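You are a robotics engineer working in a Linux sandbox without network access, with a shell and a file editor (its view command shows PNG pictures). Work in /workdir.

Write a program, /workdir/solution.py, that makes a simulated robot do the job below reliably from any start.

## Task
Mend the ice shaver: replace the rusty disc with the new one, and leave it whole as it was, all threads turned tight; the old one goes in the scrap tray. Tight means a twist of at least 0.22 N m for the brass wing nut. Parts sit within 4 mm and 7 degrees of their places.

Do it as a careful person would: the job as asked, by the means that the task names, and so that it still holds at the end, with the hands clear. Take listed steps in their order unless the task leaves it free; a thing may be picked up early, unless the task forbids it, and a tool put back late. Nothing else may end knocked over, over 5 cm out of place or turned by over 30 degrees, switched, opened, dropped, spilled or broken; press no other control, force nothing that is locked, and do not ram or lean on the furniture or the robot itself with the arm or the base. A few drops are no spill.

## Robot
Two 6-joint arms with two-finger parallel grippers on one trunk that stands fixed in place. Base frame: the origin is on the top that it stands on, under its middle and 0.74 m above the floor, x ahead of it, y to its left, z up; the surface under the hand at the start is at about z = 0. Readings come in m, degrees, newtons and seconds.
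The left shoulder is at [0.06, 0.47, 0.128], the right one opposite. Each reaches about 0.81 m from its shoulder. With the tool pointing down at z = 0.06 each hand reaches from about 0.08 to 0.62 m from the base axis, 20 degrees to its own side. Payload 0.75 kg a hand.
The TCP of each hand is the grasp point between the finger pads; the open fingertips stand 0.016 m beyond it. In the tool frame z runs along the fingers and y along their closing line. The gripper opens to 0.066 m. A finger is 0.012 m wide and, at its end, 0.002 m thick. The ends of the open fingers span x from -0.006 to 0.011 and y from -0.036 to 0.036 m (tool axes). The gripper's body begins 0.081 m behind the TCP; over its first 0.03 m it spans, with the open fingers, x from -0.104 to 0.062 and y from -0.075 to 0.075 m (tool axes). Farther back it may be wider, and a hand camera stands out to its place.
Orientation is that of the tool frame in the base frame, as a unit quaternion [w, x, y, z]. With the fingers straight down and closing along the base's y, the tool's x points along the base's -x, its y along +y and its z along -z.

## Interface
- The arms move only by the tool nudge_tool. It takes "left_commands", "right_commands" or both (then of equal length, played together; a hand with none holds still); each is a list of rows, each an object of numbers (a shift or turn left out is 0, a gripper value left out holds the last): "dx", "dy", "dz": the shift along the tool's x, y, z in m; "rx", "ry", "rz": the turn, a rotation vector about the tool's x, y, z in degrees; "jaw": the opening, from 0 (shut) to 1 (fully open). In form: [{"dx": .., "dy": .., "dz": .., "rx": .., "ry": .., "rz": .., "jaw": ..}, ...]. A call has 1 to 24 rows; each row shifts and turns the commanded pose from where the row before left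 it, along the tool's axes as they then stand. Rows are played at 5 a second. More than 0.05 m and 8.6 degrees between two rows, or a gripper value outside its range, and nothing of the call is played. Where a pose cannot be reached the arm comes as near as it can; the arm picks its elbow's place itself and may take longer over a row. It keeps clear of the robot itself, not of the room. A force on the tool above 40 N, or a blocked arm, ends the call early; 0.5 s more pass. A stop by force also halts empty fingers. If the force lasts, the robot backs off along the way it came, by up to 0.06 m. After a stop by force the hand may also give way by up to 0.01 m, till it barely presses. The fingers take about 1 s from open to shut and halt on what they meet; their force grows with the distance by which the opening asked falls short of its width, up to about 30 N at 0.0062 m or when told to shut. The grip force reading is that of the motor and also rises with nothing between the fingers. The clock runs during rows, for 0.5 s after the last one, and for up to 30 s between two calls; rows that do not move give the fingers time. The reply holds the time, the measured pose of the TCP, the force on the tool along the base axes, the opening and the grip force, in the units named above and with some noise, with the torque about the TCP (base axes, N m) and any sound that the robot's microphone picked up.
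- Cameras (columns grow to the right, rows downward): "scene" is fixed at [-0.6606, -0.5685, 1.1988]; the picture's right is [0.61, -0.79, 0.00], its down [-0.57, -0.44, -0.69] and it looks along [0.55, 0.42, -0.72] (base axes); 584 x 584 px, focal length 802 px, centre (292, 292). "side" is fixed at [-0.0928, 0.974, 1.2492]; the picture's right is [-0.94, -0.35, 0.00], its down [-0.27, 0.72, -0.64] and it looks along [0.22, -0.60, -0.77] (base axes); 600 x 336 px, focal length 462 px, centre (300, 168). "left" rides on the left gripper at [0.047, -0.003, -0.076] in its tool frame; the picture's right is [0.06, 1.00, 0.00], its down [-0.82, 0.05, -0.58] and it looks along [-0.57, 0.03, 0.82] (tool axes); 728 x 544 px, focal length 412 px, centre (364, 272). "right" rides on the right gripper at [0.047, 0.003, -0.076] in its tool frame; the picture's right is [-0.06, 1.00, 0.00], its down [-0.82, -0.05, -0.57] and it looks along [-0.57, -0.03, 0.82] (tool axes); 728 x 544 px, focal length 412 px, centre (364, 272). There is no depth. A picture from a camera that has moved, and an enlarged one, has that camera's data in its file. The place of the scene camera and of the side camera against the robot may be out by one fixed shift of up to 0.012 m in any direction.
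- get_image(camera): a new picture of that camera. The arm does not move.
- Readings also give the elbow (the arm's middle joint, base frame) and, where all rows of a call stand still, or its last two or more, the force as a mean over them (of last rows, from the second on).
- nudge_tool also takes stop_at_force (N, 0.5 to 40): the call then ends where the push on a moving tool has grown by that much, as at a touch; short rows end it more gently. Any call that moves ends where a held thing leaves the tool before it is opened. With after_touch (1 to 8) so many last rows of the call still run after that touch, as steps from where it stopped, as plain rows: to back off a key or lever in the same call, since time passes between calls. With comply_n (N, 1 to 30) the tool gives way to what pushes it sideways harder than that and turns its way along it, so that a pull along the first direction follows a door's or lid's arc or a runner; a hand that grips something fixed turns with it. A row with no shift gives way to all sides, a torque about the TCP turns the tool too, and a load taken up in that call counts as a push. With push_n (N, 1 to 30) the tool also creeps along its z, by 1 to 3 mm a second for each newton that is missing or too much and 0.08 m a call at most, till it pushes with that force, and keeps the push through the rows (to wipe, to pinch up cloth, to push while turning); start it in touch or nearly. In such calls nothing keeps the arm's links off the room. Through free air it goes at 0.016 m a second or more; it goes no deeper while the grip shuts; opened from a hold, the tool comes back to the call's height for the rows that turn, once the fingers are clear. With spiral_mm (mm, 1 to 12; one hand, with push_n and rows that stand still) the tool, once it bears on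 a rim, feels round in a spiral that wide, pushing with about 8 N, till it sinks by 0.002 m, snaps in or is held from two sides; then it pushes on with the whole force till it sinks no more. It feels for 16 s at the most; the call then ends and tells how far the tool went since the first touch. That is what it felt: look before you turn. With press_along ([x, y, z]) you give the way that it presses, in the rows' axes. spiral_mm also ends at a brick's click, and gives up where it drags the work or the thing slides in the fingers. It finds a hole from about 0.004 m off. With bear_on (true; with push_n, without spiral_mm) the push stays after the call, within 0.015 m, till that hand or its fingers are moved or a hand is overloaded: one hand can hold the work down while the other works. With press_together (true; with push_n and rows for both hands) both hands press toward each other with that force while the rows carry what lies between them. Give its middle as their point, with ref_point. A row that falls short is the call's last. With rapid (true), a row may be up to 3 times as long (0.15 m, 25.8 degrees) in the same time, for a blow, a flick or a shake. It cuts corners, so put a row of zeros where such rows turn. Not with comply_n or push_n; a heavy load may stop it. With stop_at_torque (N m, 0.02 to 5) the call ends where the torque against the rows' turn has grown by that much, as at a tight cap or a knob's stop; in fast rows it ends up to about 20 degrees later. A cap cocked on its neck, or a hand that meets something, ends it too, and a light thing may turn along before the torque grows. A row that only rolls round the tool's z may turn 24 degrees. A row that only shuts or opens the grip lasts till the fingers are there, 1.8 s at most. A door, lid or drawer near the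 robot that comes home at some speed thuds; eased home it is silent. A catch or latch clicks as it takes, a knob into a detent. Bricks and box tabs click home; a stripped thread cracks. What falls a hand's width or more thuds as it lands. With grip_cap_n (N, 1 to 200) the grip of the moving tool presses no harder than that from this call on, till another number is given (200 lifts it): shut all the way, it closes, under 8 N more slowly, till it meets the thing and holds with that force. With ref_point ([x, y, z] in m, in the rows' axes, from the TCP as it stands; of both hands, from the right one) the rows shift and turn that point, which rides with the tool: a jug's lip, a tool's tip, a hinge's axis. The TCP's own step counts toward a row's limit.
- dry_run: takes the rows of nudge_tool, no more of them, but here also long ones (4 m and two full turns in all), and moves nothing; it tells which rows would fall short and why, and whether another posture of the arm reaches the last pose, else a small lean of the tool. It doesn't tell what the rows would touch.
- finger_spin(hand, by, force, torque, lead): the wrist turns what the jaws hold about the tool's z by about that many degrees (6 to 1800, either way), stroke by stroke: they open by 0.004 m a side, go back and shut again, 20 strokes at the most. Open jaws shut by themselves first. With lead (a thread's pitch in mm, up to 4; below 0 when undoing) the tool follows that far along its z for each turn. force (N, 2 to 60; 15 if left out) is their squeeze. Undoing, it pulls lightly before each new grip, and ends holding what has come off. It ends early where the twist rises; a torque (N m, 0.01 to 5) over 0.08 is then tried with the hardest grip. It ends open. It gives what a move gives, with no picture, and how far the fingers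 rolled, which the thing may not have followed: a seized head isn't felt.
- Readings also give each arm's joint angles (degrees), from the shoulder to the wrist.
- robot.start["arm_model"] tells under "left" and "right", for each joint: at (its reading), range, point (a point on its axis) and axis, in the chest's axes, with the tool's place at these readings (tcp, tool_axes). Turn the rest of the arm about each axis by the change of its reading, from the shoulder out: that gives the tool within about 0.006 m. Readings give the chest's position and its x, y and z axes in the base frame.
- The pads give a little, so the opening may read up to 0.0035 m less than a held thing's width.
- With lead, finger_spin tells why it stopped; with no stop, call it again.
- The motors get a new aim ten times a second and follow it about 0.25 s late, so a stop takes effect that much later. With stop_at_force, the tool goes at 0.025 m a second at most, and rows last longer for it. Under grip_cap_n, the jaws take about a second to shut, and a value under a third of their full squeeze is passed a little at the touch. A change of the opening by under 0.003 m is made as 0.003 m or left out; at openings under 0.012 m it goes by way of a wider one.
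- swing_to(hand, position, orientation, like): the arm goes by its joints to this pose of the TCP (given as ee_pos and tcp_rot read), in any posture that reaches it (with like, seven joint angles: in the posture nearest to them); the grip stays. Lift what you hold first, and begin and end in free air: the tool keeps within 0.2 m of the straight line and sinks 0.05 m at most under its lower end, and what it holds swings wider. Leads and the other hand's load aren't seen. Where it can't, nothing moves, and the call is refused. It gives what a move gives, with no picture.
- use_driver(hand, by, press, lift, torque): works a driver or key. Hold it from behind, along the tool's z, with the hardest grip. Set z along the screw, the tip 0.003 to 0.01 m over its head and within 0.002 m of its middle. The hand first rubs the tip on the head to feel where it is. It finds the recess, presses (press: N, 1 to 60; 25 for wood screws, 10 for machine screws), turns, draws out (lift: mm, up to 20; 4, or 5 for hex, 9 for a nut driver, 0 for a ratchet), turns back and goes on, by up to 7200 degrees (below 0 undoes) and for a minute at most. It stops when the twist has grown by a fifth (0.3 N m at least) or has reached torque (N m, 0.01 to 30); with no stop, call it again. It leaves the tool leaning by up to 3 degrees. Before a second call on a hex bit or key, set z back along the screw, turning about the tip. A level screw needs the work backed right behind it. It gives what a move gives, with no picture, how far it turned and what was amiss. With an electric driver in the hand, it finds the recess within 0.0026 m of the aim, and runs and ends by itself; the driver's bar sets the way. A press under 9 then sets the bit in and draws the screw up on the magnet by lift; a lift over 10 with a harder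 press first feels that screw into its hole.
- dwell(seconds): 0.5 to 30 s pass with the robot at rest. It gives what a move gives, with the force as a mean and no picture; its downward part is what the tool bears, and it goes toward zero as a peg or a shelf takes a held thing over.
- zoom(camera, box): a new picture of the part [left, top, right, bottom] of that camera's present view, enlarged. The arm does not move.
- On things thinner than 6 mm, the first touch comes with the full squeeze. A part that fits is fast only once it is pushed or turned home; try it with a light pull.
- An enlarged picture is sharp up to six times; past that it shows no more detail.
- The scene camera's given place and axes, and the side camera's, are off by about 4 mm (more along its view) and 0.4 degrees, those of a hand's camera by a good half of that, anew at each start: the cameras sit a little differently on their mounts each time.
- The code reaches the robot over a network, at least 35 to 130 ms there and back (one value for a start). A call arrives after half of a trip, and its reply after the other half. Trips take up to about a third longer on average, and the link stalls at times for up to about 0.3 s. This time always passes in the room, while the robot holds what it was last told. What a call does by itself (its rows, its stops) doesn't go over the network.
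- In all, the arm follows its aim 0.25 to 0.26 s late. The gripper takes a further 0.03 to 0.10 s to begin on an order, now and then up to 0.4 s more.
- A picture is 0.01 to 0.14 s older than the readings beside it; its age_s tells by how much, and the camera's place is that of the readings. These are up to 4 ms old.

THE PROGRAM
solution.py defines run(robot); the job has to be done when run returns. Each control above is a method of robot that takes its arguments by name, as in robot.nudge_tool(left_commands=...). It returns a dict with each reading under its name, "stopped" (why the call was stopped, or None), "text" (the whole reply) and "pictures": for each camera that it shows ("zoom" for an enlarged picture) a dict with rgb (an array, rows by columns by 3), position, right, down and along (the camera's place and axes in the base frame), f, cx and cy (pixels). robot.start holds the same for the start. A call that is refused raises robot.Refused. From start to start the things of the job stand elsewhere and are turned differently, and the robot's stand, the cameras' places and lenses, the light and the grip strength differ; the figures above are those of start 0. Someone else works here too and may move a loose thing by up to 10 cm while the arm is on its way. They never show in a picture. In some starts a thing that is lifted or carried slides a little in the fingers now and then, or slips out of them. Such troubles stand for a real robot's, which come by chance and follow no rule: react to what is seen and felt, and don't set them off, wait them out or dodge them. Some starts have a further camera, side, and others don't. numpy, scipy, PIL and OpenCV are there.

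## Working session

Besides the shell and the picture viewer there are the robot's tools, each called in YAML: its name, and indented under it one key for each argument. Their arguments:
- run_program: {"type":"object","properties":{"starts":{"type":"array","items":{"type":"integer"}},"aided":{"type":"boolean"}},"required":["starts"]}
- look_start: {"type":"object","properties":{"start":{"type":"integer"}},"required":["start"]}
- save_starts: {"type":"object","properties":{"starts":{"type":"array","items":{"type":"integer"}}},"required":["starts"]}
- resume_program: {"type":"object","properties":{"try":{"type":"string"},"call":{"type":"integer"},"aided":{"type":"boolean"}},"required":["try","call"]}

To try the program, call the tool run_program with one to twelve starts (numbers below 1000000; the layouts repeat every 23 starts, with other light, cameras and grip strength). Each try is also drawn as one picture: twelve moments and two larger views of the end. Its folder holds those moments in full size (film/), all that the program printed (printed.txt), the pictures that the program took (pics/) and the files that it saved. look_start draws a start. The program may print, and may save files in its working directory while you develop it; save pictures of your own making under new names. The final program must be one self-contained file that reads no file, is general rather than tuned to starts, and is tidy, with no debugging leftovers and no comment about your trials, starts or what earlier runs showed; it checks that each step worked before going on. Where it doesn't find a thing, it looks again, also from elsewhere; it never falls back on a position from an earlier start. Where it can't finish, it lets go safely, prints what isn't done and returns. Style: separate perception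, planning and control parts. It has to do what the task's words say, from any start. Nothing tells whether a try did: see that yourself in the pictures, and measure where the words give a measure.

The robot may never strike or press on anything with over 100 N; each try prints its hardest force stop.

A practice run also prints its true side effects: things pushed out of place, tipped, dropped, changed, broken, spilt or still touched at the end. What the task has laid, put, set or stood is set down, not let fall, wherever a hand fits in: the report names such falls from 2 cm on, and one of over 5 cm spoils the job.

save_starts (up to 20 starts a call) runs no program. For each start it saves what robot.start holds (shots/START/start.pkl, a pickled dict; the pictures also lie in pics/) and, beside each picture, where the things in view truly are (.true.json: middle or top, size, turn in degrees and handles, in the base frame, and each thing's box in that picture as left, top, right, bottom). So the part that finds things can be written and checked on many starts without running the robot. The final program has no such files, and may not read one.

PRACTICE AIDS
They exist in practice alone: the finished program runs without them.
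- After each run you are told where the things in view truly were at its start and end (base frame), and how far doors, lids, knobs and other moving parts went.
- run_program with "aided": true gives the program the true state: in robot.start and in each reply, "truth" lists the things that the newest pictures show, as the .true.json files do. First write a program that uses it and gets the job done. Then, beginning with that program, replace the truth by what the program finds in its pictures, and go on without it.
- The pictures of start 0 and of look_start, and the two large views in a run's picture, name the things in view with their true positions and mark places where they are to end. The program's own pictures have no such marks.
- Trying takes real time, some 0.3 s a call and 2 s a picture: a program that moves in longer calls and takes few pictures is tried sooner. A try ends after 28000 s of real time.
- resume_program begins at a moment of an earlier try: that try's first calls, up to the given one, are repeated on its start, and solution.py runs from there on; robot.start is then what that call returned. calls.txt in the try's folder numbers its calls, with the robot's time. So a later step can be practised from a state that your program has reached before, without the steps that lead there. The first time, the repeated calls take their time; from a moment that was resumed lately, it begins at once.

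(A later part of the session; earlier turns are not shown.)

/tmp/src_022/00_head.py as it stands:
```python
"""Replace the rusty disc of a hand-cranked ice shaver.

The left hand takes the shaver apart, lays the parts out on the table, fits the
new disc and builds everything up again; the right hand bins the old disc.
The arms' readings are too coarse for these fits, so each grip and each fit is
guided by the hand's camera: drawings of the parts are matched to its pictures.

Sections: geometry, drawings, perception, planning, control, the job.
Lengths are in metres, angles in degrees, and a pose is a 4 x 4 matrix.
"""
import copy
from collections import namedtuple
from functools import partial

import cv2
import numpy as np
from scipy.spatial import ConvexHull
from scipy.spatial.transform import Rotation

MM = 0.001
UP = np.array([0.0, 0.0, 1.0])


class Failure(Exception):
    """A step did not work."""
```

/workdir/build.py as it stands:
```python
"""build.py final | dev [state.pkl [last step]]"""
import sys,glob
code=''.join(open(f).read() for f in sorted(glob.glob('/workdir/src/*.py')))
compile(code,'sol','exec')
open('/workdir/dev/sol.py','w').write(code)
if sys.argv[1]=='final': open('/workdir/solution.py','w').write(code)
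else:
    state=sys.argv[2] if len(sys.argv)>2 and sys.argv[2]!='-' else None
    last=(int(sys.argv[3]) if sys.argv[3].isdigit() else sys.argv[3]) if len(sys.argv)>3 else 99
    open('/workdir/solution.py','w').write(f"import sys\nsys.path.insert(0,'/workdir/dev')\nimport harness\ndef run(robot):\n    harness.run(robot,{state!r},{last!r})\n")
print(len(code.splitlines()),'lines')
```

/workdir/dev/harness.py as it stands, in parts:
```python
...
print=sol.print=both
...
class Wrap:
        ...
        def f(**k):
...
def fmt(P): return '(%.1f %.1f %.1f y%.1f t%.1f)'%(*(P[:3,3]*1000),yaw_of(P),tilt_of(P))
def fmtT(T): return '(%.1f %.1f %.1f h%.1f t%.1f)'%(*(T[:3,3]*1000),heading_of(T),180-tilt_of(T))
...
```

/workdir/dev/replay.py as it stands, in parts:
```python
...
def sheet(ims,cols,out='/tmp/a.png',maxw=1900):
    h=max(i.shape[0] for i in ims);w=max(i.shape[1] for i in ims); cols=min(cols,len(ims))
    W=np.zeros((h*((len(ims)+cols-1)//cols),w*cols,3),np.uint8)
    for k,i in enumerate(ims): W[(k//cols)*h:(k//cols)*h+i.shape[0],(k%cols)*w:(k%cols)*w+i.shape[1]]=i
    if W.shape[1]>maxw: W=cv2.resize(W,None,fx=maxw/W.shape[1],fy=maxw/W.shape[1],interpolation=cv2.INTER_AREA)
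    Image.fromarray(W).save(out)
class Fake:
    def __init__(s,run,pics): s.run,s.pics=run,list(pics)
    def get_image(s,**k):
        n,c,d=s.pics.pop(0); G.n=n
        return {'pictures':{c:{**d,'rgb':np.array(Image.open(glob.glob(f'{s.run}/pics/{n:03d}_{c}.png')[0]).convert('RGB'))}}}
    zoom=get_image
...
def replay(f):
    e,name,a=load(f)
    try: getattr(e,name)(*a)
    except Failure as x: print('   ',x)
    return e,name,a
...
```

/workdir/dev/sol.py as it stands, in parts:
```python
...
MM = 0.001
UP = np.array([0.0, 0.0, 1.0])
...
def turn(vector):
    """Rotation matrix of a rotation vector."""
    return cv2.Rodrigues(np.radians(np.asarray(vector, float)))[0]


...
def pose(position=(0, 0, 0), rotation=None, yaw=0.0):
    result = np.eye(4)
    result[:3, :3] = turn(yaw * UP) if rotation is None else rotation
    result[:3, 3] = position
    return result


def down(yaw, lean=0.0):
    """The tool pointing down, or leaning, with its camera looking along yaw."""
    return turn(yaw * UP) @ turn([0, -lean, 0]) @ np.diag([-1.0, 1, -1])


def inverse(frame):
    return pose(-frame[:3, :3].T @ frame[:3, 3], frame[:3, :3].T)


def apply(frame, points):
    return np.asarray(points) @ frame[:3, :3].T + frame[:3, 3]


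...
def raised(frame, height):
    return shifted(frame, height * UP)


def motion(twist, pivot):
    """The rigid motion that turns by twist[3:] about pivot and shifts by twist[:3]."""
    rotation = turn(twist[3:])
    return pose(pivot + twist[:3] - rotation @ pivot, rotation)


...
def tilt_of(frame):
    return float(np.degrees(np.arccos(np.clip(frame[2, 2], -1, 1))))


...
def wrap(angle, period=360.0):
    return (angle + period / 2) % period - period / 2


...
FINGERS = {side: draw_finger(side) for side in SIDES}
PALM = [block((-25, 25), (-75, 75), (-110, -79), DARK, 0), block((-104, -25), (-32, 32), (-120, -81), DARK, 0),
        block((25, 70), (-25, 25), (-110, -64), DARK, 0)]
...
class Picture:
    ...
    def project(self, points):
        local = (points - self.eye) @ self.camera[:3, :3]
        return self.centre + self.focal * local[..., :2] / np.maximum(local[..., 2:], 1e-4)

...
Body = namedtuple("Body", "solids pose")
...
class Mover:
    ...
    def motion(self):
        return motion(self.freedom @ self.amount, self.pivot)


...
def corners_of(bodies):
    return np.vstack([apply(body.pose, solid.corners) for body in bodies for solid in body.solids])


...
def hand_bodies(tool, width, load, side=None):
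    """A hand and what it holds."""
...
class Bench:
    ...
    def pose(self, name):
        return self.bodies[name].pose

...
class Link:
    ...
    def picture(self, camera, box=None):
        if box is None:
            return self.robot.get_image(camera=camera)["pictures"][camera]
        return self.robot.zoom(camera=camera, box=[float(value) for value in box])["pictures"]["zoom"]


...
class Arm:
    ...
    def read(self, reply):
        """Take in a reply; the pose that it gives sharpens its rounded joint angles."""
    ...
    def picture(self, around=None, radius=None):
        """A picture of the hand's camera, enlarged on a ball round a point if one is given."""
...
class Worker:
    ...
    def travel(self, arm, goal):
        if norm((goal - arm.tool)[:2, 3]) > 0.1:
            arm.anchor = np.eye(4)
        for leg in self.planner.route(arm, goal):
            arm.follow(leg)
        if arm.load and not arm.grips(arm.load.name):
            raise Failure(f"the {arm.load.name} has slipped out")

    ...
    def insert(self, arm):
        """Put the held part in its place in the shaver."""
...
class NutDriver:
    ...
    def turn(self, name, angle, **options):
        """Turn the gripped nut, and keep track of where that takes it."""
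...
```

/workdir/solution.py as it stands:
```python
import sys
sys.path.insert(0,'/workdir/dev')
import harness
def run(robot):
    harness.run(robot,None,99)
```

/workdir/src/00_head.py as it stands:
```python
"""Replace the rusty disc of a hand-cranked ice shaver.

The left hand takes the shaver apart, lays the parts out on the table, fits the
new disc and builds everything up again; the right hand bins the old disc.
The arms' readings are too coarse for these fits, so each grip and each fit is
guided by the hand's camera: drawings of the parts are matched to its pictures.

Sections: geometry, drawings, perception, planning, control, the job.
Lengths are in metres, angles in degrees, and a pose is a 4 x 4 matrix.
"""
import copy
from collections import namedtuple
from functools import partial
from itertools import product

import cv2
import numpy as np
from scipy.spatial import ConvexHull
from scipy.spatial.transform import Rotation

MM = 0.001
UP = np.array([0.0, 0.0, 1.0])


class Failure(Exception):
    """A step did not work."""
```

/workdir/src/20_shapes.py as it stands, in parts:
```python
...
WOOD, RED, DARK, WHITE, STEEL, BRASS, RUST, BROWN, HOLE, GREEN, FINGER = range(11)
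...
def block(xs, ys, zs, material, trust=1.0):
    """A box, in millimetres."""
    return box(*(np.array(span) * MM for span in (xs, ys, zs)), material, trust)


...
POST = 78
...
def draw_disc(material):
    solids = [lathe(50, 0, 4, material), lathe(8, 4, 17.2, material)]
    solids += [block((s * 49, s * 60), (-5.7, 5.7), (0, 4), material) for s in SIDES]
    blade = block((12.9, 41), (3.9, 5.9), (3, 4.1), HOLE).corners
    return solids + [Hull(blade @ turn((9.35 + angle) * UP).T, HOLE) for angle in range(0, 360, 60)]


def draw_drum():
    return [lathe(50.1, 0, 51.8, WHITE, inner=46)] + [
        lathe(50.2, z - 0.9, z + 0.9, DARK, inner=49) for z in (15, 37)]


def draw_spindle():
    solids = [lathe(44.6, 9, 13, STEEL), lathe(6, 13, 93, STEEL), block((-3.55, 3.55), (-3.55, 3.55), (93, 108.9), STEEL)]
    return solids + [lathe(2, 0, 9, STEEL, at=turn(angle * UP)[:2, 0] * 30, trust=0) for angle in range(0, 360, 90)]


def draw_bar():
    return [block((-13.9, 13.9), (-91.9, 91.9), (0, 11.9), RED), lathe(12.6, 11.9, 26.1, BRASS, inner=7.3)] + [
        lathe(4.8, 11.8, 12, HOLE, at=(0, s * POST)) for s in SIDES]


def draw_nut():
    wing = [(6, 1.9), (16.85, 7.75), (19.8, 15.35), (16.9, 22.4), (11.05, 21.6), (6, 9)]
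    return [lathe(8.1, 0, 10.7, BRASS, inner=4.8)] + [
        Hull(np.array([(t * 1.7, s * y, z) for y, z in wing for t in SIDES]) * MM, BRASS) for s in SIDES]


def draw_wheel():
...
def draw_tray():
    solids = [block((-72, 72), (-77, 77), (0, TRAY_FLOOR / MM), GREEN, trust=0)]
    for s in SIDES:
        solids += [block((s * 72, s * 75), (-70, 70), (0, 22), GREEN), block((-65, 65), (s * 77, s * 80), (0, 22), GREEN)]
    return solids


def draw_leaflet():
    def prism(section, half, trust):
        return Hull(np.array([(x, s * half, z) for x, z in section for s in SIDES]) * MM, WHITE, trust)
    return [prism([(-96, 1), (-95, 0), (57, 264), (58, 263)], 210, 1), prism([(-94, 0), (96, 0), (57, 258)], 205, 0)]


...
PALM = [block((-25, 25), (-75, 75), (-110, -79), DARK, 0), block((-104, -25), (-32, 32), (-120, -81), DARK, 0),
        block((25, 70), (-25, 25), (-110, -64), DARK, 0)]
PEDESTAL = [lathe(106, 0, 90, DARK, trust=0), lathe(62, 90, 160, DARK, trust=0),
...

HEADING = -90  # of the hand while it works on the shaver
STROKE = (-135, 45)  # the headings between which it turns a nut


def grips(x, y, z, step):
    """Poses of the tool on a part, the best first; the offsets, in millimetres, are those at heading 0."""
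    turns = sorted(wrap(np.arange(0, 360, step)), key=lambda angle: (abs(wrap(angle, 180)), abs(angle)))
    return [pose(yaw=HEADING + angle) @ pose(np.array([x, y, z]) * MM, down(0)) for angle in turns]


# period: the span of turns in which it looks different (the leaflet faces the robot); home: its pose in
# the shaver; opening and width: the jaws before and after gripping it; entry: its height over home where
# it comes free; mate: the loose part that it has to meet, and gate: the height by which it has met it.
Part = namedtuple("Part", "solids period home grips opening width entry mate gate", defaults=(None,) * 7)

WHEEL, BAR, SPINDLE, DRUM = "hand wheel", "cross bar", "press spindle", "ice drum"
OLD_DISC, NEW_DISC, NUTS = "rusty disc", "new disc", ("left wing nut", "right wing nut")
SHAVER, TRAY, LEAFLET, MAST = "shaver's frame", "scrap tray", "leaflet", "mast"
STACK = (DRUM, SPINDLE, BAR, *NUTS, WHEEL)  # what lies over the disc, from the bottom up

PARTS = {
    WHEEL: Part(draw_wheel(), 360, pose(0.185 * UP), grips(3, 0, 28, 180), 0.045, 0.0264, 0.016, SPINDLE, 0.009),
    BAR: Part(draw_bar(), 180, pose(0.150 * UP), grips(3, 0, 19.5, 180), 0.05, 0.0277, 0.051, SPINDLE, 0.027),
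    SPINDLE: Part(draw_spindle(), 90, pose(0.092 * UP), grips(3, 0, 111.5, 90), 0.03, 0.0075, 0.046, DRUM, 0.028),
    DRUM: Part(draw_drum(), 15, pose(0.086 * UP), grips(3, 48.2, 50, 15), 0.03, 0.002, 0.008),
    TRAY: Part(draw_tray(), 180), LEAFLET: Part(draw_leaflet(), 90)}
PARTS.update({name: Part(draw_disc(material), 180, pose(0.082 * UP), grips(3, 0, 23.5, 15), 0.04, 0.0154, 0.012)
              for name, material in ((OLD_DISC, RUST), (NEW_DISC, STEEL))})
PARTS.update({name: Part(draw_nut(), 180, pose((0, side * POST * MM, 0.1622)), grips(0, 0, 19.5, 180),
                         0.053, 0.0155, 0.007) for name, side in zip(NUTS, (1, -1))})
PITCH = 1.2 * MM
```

View /tmp/a.png

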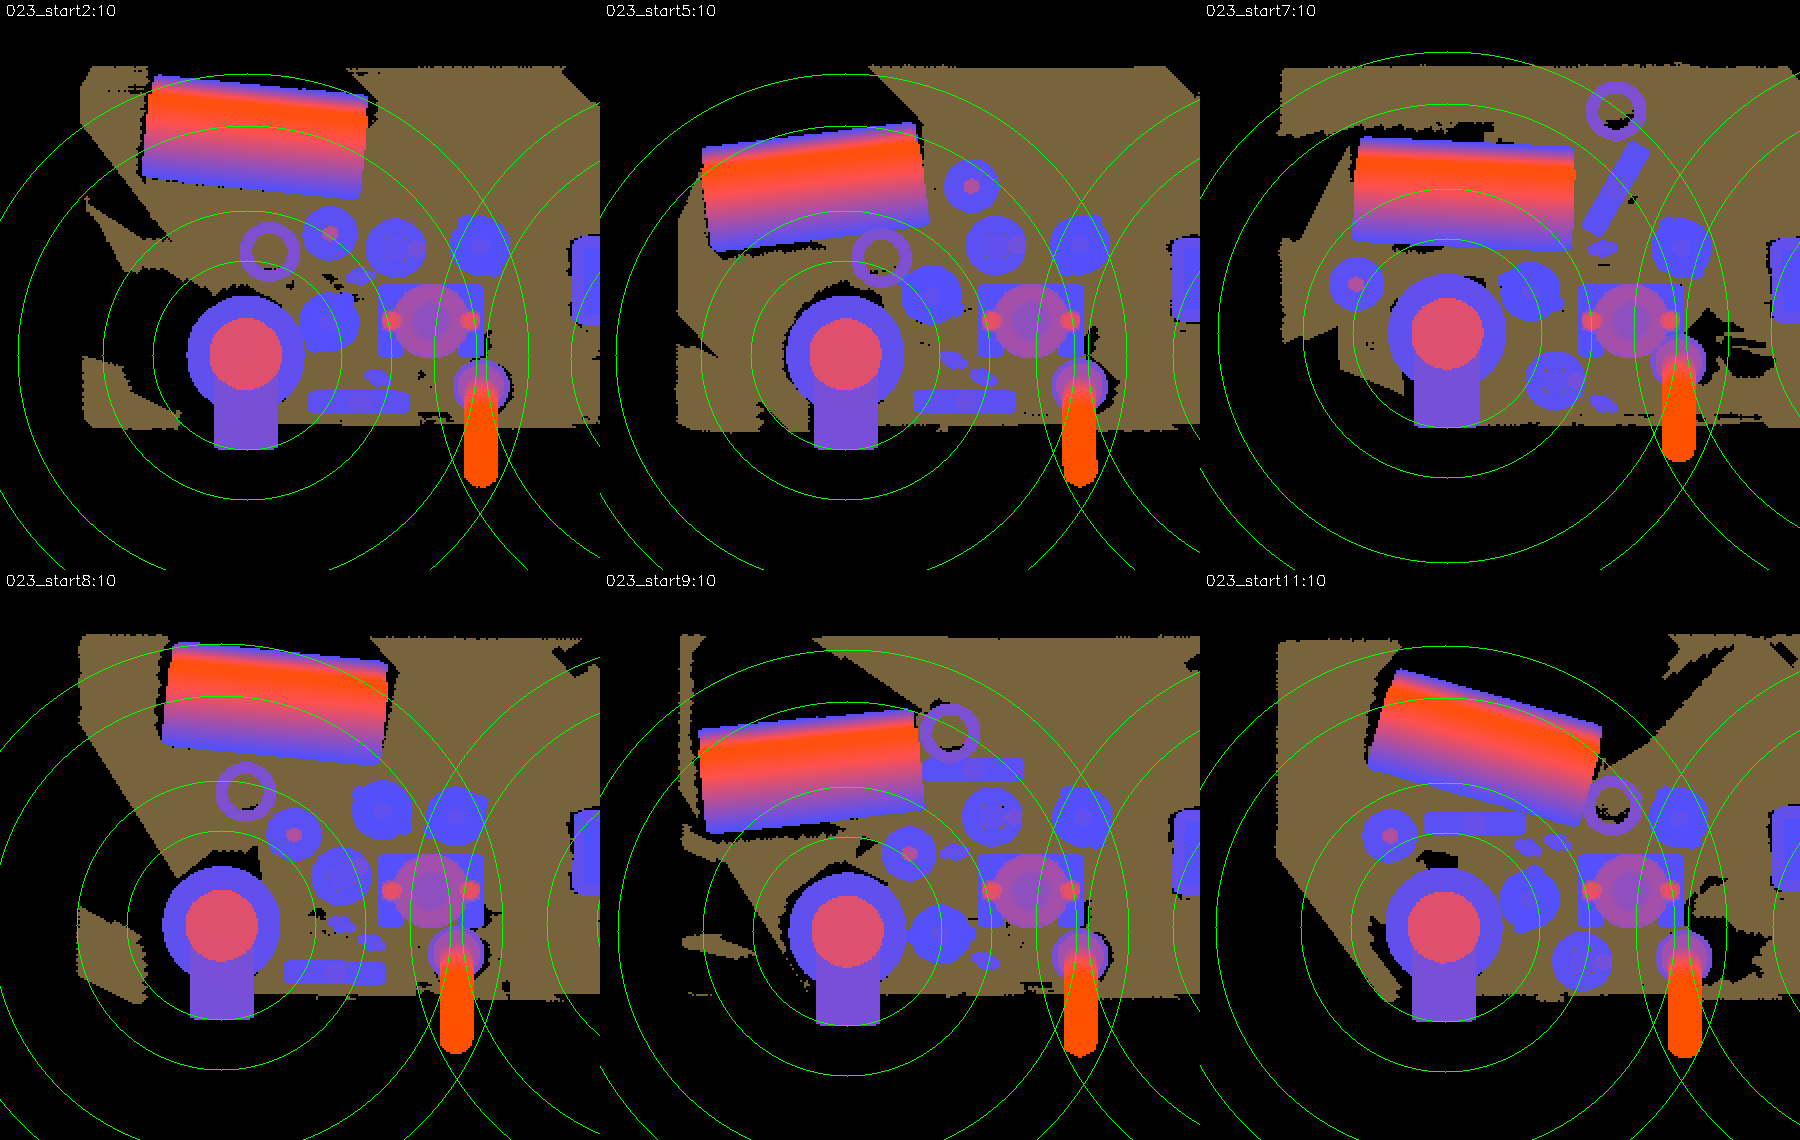

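```bash
cd /workdir && grep "^==" runs/023_start9/log.txt | sed -n 5,8p; ls runs/023_start9/pics | grep png | tr '\n' ' ' | cut -c1-700; echo; ./lg 023_start9 315 315 400; tail -3 runs/023_start9/calls.txt | cut -c1-200
```

```text
== 4 take off the right wing nut (call 97, 150 s real)
== 5 take off the left wing nut (call 224, 270 s real)
== 6 take off the cross bar (call 345, 399 s real)
== 7 take off the press spindle (call 376, 432 s real)
000_left.png 000_right.png 000_scene.png 000_side.png 001_scene.png 002_side.png 003_scene.png 004_side.png 013_left.png 015_left.png 016_left.png 020_left.png 024_left.png 030_left.png 035_left.png 039_left.png 045_right.png 047_right.png 048_right.png 051_right.png 055_right.png 059_right.png 063_scene.png 064_side.png 065_left.png 068_left.png 071_left.png 073_left.png 076_left.png 079_right.png 084_left.png 085_zoom.png 099_left.png 1002_left.png 1003_zoom.png 1007_left.png 100_zoom.png 1010_left.png 1019_left.png 101_left.png 1024_left.png 1025_zoom.png 1027_left.png 1028_zoom.png 1041_left.png 1042_zoom.png 1069_left.png 106_left.png 1070_zoom.png 1098_left.png 1099_zoom.png 1111_left.

  [ 315   456] measure l left wing nut  (2.1 75.7 186.4 y101.6 t3.2) true(0 78 186 y114 t0) err(1.4 -2.4 0.6 y-12) grip (3.0 1.2 19.8 h-56.7 t3.1) dT [-0.3  0.1  0.0  0.0 -0.2 -0.2] dW [ 0.1  0.0 -0.1] | 0.90 0.62 0.65 0.65 0.60 /135 0.9s
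1181 1430.5 s nudge_tool
1182 1430.6 s get_image
1183 1430.7 s zoom
```

```bash
cd /workdir && python3 - <<'E'
import os
for r in('023_start9','023_start12'):
    c=[int(l.split()[0]) for l in open(f'runs/{r}/calls.txt') if l.split() and l.split()[-1] in('get_image','zoom')]
    p=sorted(int(f.split('_')[0]) for f in os.listdir(f'runs/{r}/pics') if f.endswith('png') and not f.startswith('000'))
    print(len(c),len(p),list(zip(c,p))[::12])
E
sed -i 's#np.array(Image.open(glob.glob(f.{s.run}/pics/{n:03d}_{c}.png.)\[0\]).convert(.RGB.))#np.array(Image.open(picfile(s.run,n)).convert("RGB"))#' dev/replay.py
python3 - <<'E'
p='/workdir/dev/replay.py'; s=open(p).read()
s=s.replace("class Fake:","""def picfile(run,n):
    calls=[int(l.split()[0]) for l in open(run+'/calls.txt') if l.split() and l.split()[-1] in('get_image','zoom')]
    files=sorted((f for f in glob.glob(run+'/pics/*.png') if not os.path.basename(f).startswith('000')),key=lambda f:int(os.path.basename(f).split('_')[0]))
    return dict(zip(calls[::-1],files[::-1]))[n]
class Fake:""")
open(p,'w').write(s)
E
python3 dev/replay.py 023_start9 315 322 | cut -c1-250
```

```text
206 206 [(1, 1), (36, 45), (61, 76), (117, 139), (242, 275), (345, 384), (394, 436), (457, 501), (519, 566), (576, 624), (635, 685), (697, 748), (759, 811), (832, 885), (946, 1002), (1013, 1070), (1132, 1191), (1182, 1242)]
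127 127 [(1, 1), (36, 45), (62, 77), (117, 138), (210, 241), (227, 258), (243, 274), (260, 291), (276, 307), (293, 324), (309, 340)]
315:   [ 315     0] measure l left wing nut  (1.6 73.7 186.7 y121.5 t1.1) true(0 78 186 y114 t0) err(1.8 -4.3 0.9 y8) grip (5.2 0.0 19.3 h-76.6 t1.3) dT [-0.3  0.1  0.0  0.0 -0.2 -0.2] dW [ 0.0  0.0 -0.1] | 0.89 0.64 0.60 0.67 0.67 /148 1.3s
322:   [ 322     0] check_load l left wing nut True (88.5 151.2 49.0 y-37.6 t5.3) true(94 149 42 y-21 t1) err(-5.2 3.2 7.1 y-17) grip (6.0 0.3 13.0 h-52.4 t5.3) | 0.50 0.44 0.48 0.40 0.52 /85 0.5s
```

View /tmp/a.png

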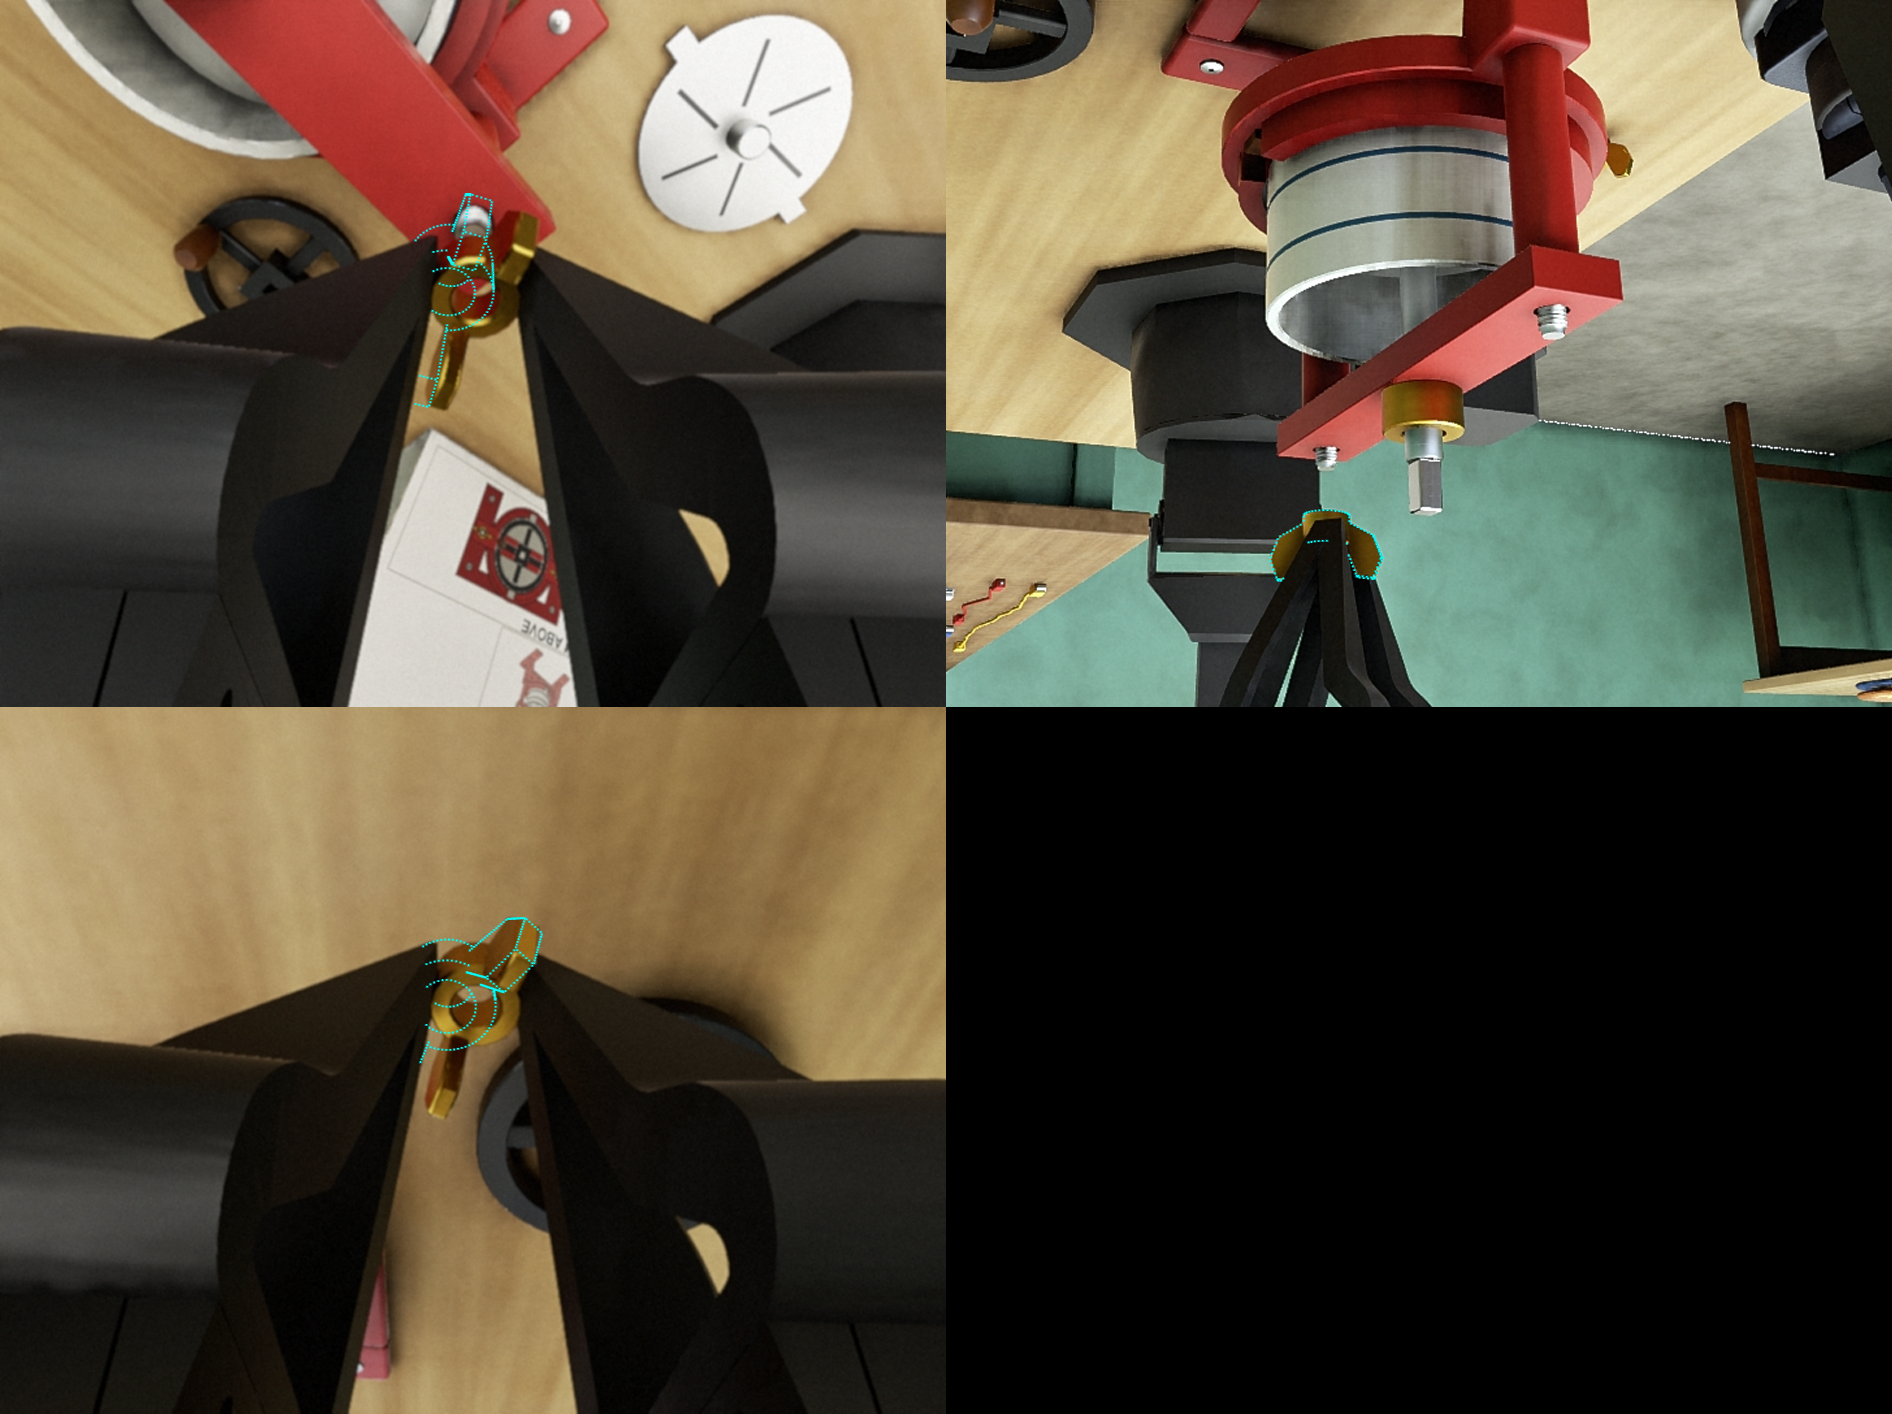

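```bash
cd /workdir && cat > exp/e3.py <<'E'
from PIL import Image
sys.path.insert(0,'/workdir/dev')
import replay
w=job.worker; L,R=job.left,job.right
ims=[]
w.travel(R,pose((0.22,-0.27,0.27),down(100,60)))
for h in (0,-180+8):
    w.travel(L,pose((0.16,0.06,0.24),down(h)))
    p=R.picture(around=apply(L.tool,[0,0,-0.09]),radius=0.16)
    im=p.rgb.astype(np.uint8).copy()
    im=np.uint8(255*(im/255.)**0.6)
    for s in PALM+FINGERS[1]:
        for a,b in s.pairs:
            q=p.project(apply(L.tool,s.corners[[a,b]])).round().astype(int)
            cv2.line(im,tuple(map(int,q[0])),tuple(map(int,q[1])),(0,255,255),1)
    ims.append(im[::-1,::-1])
replay.sheet(ims,2)
E
grep "^== 3" runs/023_start2/log.txt; python3 build.py dev /workdir/runs/023_start2/state_3.pkl /workdir/exp/e3.py
```

```text
== 3 take off the hand wheel (call 61, 124 s real)
2085 lines
```

resume_program:
  try: "023_start2"
  call: 61
  aided: true

```text
start 2: the program ran to its end; ended at 156 s after 9 calls; force stops 0; side effects: none; picture: runs/026_start2/film.png
truly, at the start (base frame, m): new disc middle [0.126, 0.303, 0.009], turned -124.0 degrees; ice drum middle [0.13, 0.1, 0.112], turned -90.0 degrees; press spindle middle [0.13, 0.1, 0.146], turned -90.0 degrees; cross bar middle [0.13, 0.1, 0.163], turned -90.0 degrees; hand wheel middle [0.13, 0.099, 0.206], turned -90.0 degrees; brass wing nut middle [0.13, 0.178, 0.174], turned -90.0 degrees; brass wing nut middle [0.13, 0.022, 0.173], turned -90.0 degrees; rusty disc middle [0.13, 0.1, 0.091], turned -90.0 degrees; shave tray top [0.21, -0.27, 0.004], turned -90.0 degrees; shaver leaflet middle [0.501, 0.454, 0.133], turned -96.0 degrees; scrap tray middle [0.21, -0.27, 0.011], turned -90.0 degrees
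truly, at the end (base frame, m): new disc middle [0.126, 0.303, 0.009], turned -124.0 degrees; ice drum middle [0.13, 0.1, 0.112], turned -90.0 degrees; press spindle middle [0.13, 0.1, 0.146], turned -90.0 degrees; cross bar middle [0.13, 0.1, 0.163], turned -90.0 degrees; hand wheel middle [0.13, 0.099, 0.206], turned -90.0 degrees; brass wing nut middle [0.13, 0.178, 0.174], turned -90.0 degrees; brass wing nut middle [0.13, 0.022, 0.173], turned -90.0 degrees; rusty disc middle [0.13, 0.1, 0.091], turned -90.0 degrees; shave tray top [0.21, -0.27, 0.004], turned -90.0 degrees; scrap tray middle [0.21, -0.27, 0.011], turned -90.0 degrees; shaver leaflet middle [0.501, 0.454, 0.133], turned -96.0 degrees
```

View /tmp/a.png

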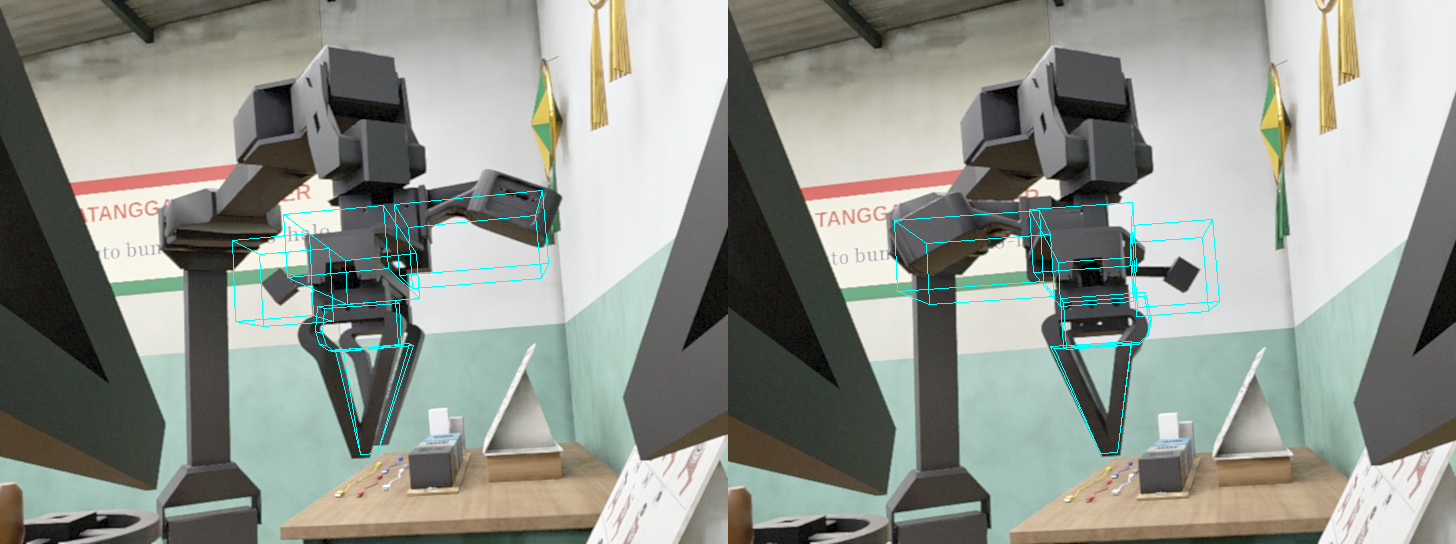

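```bash
cd /workdir && cp -r src /tmp/src_023 && python3 - <<'E'
def sub(p,a,b,n=1):
    s=open(p).read(); assert s.count(a)>=1,(p,a); assert n!=1 or s.count(a)==1,(p,a,s.count(a)); open(p,'w').write(s.replace(a,b))
p='src/20_shapes.py'
sub(p,"block((25, 70), (-25, 25), (-110, -64), DARK, 0)]","block((25, 63), (-20, 20), (-110, -72), DARK, 0)]")
s=open(p).read(); i=s.index("HEADING = -90")
s=s[:i]+'''HEADING = -90  # of the hand while it works on the shaver
STROKE = (-135, 45)  # the headings between which it turns a nut
PADS = np.array([3, 0, 12]) * MM  # where the fingers hold a part, in the tool's axes
PITCH = 1.2 * MM

Grip = namedtuple("Grip", "pose width")


def grips(spot, width, step, first=0):
    """Grips from above, every step degrees round a part, the best first; spot is the tool's place at heading 0."""
    turns = sorted(wrap(np.arange(0, 360, step)), key=lambda angle: (abs(wrap(angle, 180)), abs(angle)))
    return [Grip(pose(yaw=HEADING + first + angle) @ pose(np.array(spot) * MM, down(0)), width * MM) for angle in turns]


def leaning(upright, leans=(0, 15, -15, 30, -30)):
    """The same grips with the hand leaning about its pads."""
    return [Grip(raised(frame, 2 * MM * bool(lean)) @ motion(np.r_[0, 0, 0, 0, lean, 0], PADS), width)
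            for lean in leans for frame, width in upright]


def carried_by(frame, some):
    return [Grip(frame @ grip.pose, grip.width) for grip in some]


def resting_on_table(solids, rotation):
    return pose(-min((solid.corners @ rotation[2]).min() for solid in solids) * UP, rotation)


# period: the span of turns in which it looks different (the leaflet faces the robot); home: its pose in the
# shaver; entry: its height over home where it comes free; grips: those with which it can be fitted; spares:
# those that will do to lay it elsewhere; mate: the loose part that it has to meet, and gate: the height by
# which it has met it; fallen: the pose in which it lies when it has toppled.
Part = namedtuple("Part", "solids period home entry grips spares mate gate fallen", defaults=(None,) * 7)

WHEEL, BAR, SPINDLE, DRUM = "hand wheel", "cross bar", "press spindle", "ice drum"
OLD_DISC, NEW_DISC, NUTS = "rusty disc", "new disc", ("left wing nut", "right wing nut")
SHAVER, TRAY, LEAFLET, MAST = "shaver's frame", "scrap tray", "leaflet", "mast"
STACK = (DRUM, SPINDLE, BAR, *NUTS, WHEEL)  # what lies over the disc, from the bottom up


def describe_wheel():
    hub = partial(grips, (3, 0, 28), 26.4)
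    return Part(draw_wheel(), 360, pose(0.185 * UP), 0.016, hub(180), leaning(hub(90)), SPINDLE, 0.009)


def describe_bar():
    middle = grips((3, 0, 19.5), 27.7, 180)
    along = [grip for y in (0, 20, -20, 40, -40) for grip in carried_by(pose((0, y * MM, 0)), leaning(middle))]
    return Part(draw_bar(), 180, pose(0.150 * UP), 0.051, middle, along, SPINDLE, 0.027)


def describe_spindle():
    square = grips((3, 0, 111.5), 7.5, 90)
    return Part(draw_spindle(), 90, pose(0.092 * UP), 0.046, square, leaning(square), DRUM, 0.028)


def describe_drum():
    wall = grips((3, 48.2, 50), 2.5, 15)
    return Part(draw_drum(), 15, pose(0.086 * UP), 0.008, wall, leaning(wall + grips((3, -48.2, 50), 2.5, 15)))


def describe_disc(material):
    boss = grips((3, 0, 23.5), 15.4, 15)
    return Part(draw_disc(material), 180, pose(0.082 * UP), 0.012, boss, leaning(boss))


def describe_nut(side):
    """A fallen nut is taken by the tips of its wings, with the hand leaning over to its top as far as it can."""
    solids = draw_nut()
    fallen = resting_on_table(solids, turn([0, 118.7, 0]))
    tips = partial(grips, width=39.6, step=180, first=90)
    standing = [grip for yaw in (0, 20, -20) for grip in grips((3, 0, 19.5), 15.4, 180, yaw)] + tips((3, 0, 25))
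    lying = carried_by(inverse(fallen) @ pose(apply(fallen, 0.01535 * UP) * [1, 1, 0]),
                       leaning(tips((3, 0, 17)), (-42, 42, 52, -52, 25, -25, 0)))
    lying.sort(key=lambda grip: round(grip.pose[2, 2], 3))
    return Part(solids, 180, pose((0, side * POST * MM, 0.1622)), 0.007, grips((0, 0, 19.5), 15.4, 180),
                leaning(standing) + lying, fallen=fallen)


PARTS = {WHEEL: describe_wheel(), BAR: describe_bar(), SPINDLE: describe_spindle(), DRUM: describe_drum(),
         OLD_DISC: describe_disc(RUST), NEW_DISC: describe_disc(STEEL), NUTS[0]: describe_nut(1),
         NUTS[1]: describe_nut(-1), TRAY: Part(draw_tray(), 180), LEAFLET: Part(draw_leaflet(), 90)}
'''
open(p,'w').write(s)
E
python3 build.py dev && python3 - <<'E'
import sys; sys.path.insert(0,'/workdir/dev')
from harness import *
P=PARTS[NUTS[0]]; print(fmt(P.fallen), apply(P.fallen,0.01535*UP)*1000)
for g in P.spares[-14:]:
    T=P.fallen@g.pose; pts=apply(T,corners_of(hand_bodies(pose(),g.width+0.016,None).values()))
    f=apply(T,corners_of([Body(FINGERS[1],pose())]))
    print(fmtT(T),'rel %.0f'%(180-tilt_of(g.pose)),'xz %.2f'%T[2,0],'low %.1f finger %.1f'%(pts[:,2].min()*1000,f[:,2].min()*1000),apply(T,PADS)*1000)
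E
```

```text
2136 lines
0: (0.0 0.0 12.2 y0.0 t118.7) [ 13.5   0.0   4.9]
0: (24.8 0.0 12.0 h0.0 t52.0) rel 67 xz 0.79 low -20.1 finger 0.8 [ 13.5   0.0   7.0]
0: (21.1 0.0 16.8 h-180.0 t52.0) rel 67 xz -0.79 low 0.2 finger 0.2 [ 13.5   0.0   7.0]
0: (19.3 0.0 17.9 h-180.0 t42.0) rel 77 xz -0.67 low 0.3 finger 0.3 [ 13.5   0.0   7.0]
0: (23.7 0.0 13.9 h0.0 t42.0) rel 77 xz 0.67 low 0.9 finger 0.9 [ 13.5   0.0   7.0]
0: (21.3 0.0 16.6 h0.0 t25.0) rel 94 xz 0.42 low 1.4 finger 1.4 [ 13.5   0.0   7.0]
0: (15.8 0.0 19.1 h-180.0 t25.0) rel 94 xz -0.42 low 1.0 finger 1.0 [ 13.5   0.0   7.0]
0: (16.5 0.0 17.0 h0.0 t0.0) rel 119 xz -0.00 low 0.9 finger 0.9 [ 13.5   0.0   5.0]
0: (10.5 -0.0 17.0 h-180.0 t0.0) rel 119 xz 0.00 low 0.9 finger 0.9 [ 13.5   0.0   5.0]
0: (5.7 -0.0 16.6 h-180.0 t25.0) rel 144 xz 0.42 low 1.4 finger 1.4 [13.5 -0.0  7.0]
0: (11.1 0.0 19.1 h0.0 t25.0) rel 144 xz -0.42 low 1.0 finger 1.0 [ 13.5   0.0   7.0]
0: (7.7 0.0 17.9 h0.0 t42.0) rel 161 xz -0.67 low 0.3 finger 0.3 [ 13.5   0.0   7.0]
0: (3.2 -0.0 13.9 h-180.0 t42.0) rel 161 xz 0.67 low 0.9 finger 0.9 [ 13.5   0.0   7.0]
0: (2.2 -0.0 12.0 h-180.0 t52.0) rel 171 xz 0.79 low -20.1 finger 0.8 [ 13.5   0.0   7.0]
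0: (5.9 0.0 16.8 h0.0 t52.0) rel 171 xz -0.79 low 0.2 finger 0.2 [ 13.5   0.0   7.0]
```

```bash
cd /workdir && cat > /tmp/ed.py <<'E'
def sub(p,a,b,n=1):
    p='/workdir/src/'+p; s=open(p).read(); assert s.count(a)>=1,(p,a); assert n!=1 or s.count(a)==1,(p,a,s.count(a)); open(p,'w').write(s.replace(a,b))
def between(p,a,b,new):
    """replace from the start of a up to the start of b (or the end of the file)"""
    p='/workdir/src/'+p; s=open(p).read(); assert s.count(a)==1,(p,a,s.count(a)); i=s.index(a); j=s.index(b,i+1) if b else len(s)
    open(p,'w').write(s[:i]+new+s[j:])
E
python3 - <<'E'
import sys; sys.path.insert(0,'/tmp')
from ed import *
p='20_shapes.py'
between(p,"def carried_by","WHEEL, BAR, SPINDLE, DRUM =",'''def carried_by(frame, some):
    return [Grip(frame @ grip.pose, grip.width) for grip in some]


def tipped(solids, angle):
    """The pose of a part that touches the table, turned about its y."""
    rotation = turn([0, angle, 0])
    return pose(-min((solid.corners @ rotation[2]).min() for solid in solids) * UP, rotation)


@dataclass
class Part:
    solids: list
    period: float  # the span of turns in which it looks different
    home: np.ndarray = None  # its pose in the shaver
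    entry: float = None  # its height over home where it comes free
    grips: list = None  # those with which it can be fitted
    spares: list = None  # grips that will do to lay it elsewhere
    mate: str = None  # the loose part that it has to meet on its way home
    gate: float = None  # the height by which it has met its mate
    rests: tuple = (pose(),)  # the poses in which it stays on the table, upright first
    stances: tuple = (pose(),)  # those in which it may be let go there, the best first
    righting: tuple = ()  # grips with which it can be stood up again


''')
between(p,"def describe_nut","PARTS = {",'''def describe_nut(side):
    """A fallen nut is taken by the tips of its wings, with the hand leaning over to its top as far as it can."""
    solids = draw_nut()
    stances = [tipped(solids, angle) for angle in (0, 18, -18, 24, -24, 118.7)]
    body, tips = partial(grips, width=15.4, step=180), partial(grips, width=39.6, step=180, first=90)
    standing = [grip for yaw in (0, 20, -20) for grip in body((3, 0, 19.5), first=yaw)] + tips((3, 0, 25))
    fallen, lying = stances[-1], carried_by(pose((13.5 * MM, 0, 0)), tips((3, 0, 17)))
    righting = carried_by(inverse(fallen), leaning(lying[:1], [-42]) + leaning(lying[1:], [52]))
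    spares = leaning(standing) + carried_by(inverse(fallen), leaning(lying, (0, 20, -20, 40, -40)))
    return Part(solids, 180, pose((0, side * POST * MM, 0.1622)), 0.007, body((0, 0, 19.5)), spares,
                rests=(pose(), fallen), stances=stances, righting=righting)


''')
sub('00_head.py',"from functools","from dataclasses import dataclass\nfrom functools")
E
python3 build.py dev && python3 - <<'E'
import sys; sys.path.insert(0,'/workdir/dev')
from harness import *
P=PARTS[NUTS[0]]
for g in P.righting:
    T=P.rests[1]@g.pose; pts=apply(T,corners_of(hand_bodies(pose(),g.width+0.016,None).values()))
    f=apply(T,corners_of([Body(FINGERS[1],pose())]))
    print(fmtT(T),'rel %.0f'%(180-tilt_of(g.pose)),'xz %.2f'%T[2,0],'low %.1f finger %.1f'%(pts[:,2].min()*1000,f[:,2].min()*1000),apply(T,PADS)*1000)
    for s in P.stances:
        T=s@g.pose; pts=apply(T,corners_of(hand_bodies(pose(),g.width+0.016,None).values())); print('    ',fmtT(T),'low %.1f'%(pts[:,2].min()*1000))
E
```

```text
2148 lines
0: (7.7 0.0 17.9 h0.0 t42.0) rel 161 xz -0.67 low 0.3 finger 0.3 [ 13.5   0.0   7.0]
0:      (-8.7 0.0 4.0 h0.0 t160.7) low -120.6
0:      (-7.0 0.0 9.0 h0.0 t142.7) low -116.7
0:      (-9.5 0.0 3.7 h0.0 t178.7) low -115.7
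0:      (-6.3 0.0 10.5 h0.0 t136.7) low -112.8
0:      (-9.6 0.0 3.4 h0.0 t175.3) low -124.7
0:      (7.7 0.0 17.9 h0.0 t42.0) low 0.3
0: (2.2 -0.0 12.0 h-180.0 t52.0) rel 171 xz 0.79 low -20.1 finger 0.8 [ 13.5   0.0   7.0]
0:      (-0.9 -0.0 2.0 h-180.0 t170.7) low -133.2
0:      (-0.2 -0.0 4.7 h-180.0 t152.7) low -149.6
0:      (-1.4 -0.0 4.2 h180.0 t171.3) low -114.1
0:      (0.0 -0.0 5.5 h-180.0 t146.7) low -151.9
0:      (-1.6 -0.0 4.8 h180.0 t165.3) low -117.6
0:      (2.2 -0.0 12.0 h-180.0 t52.0) low -20.1
```

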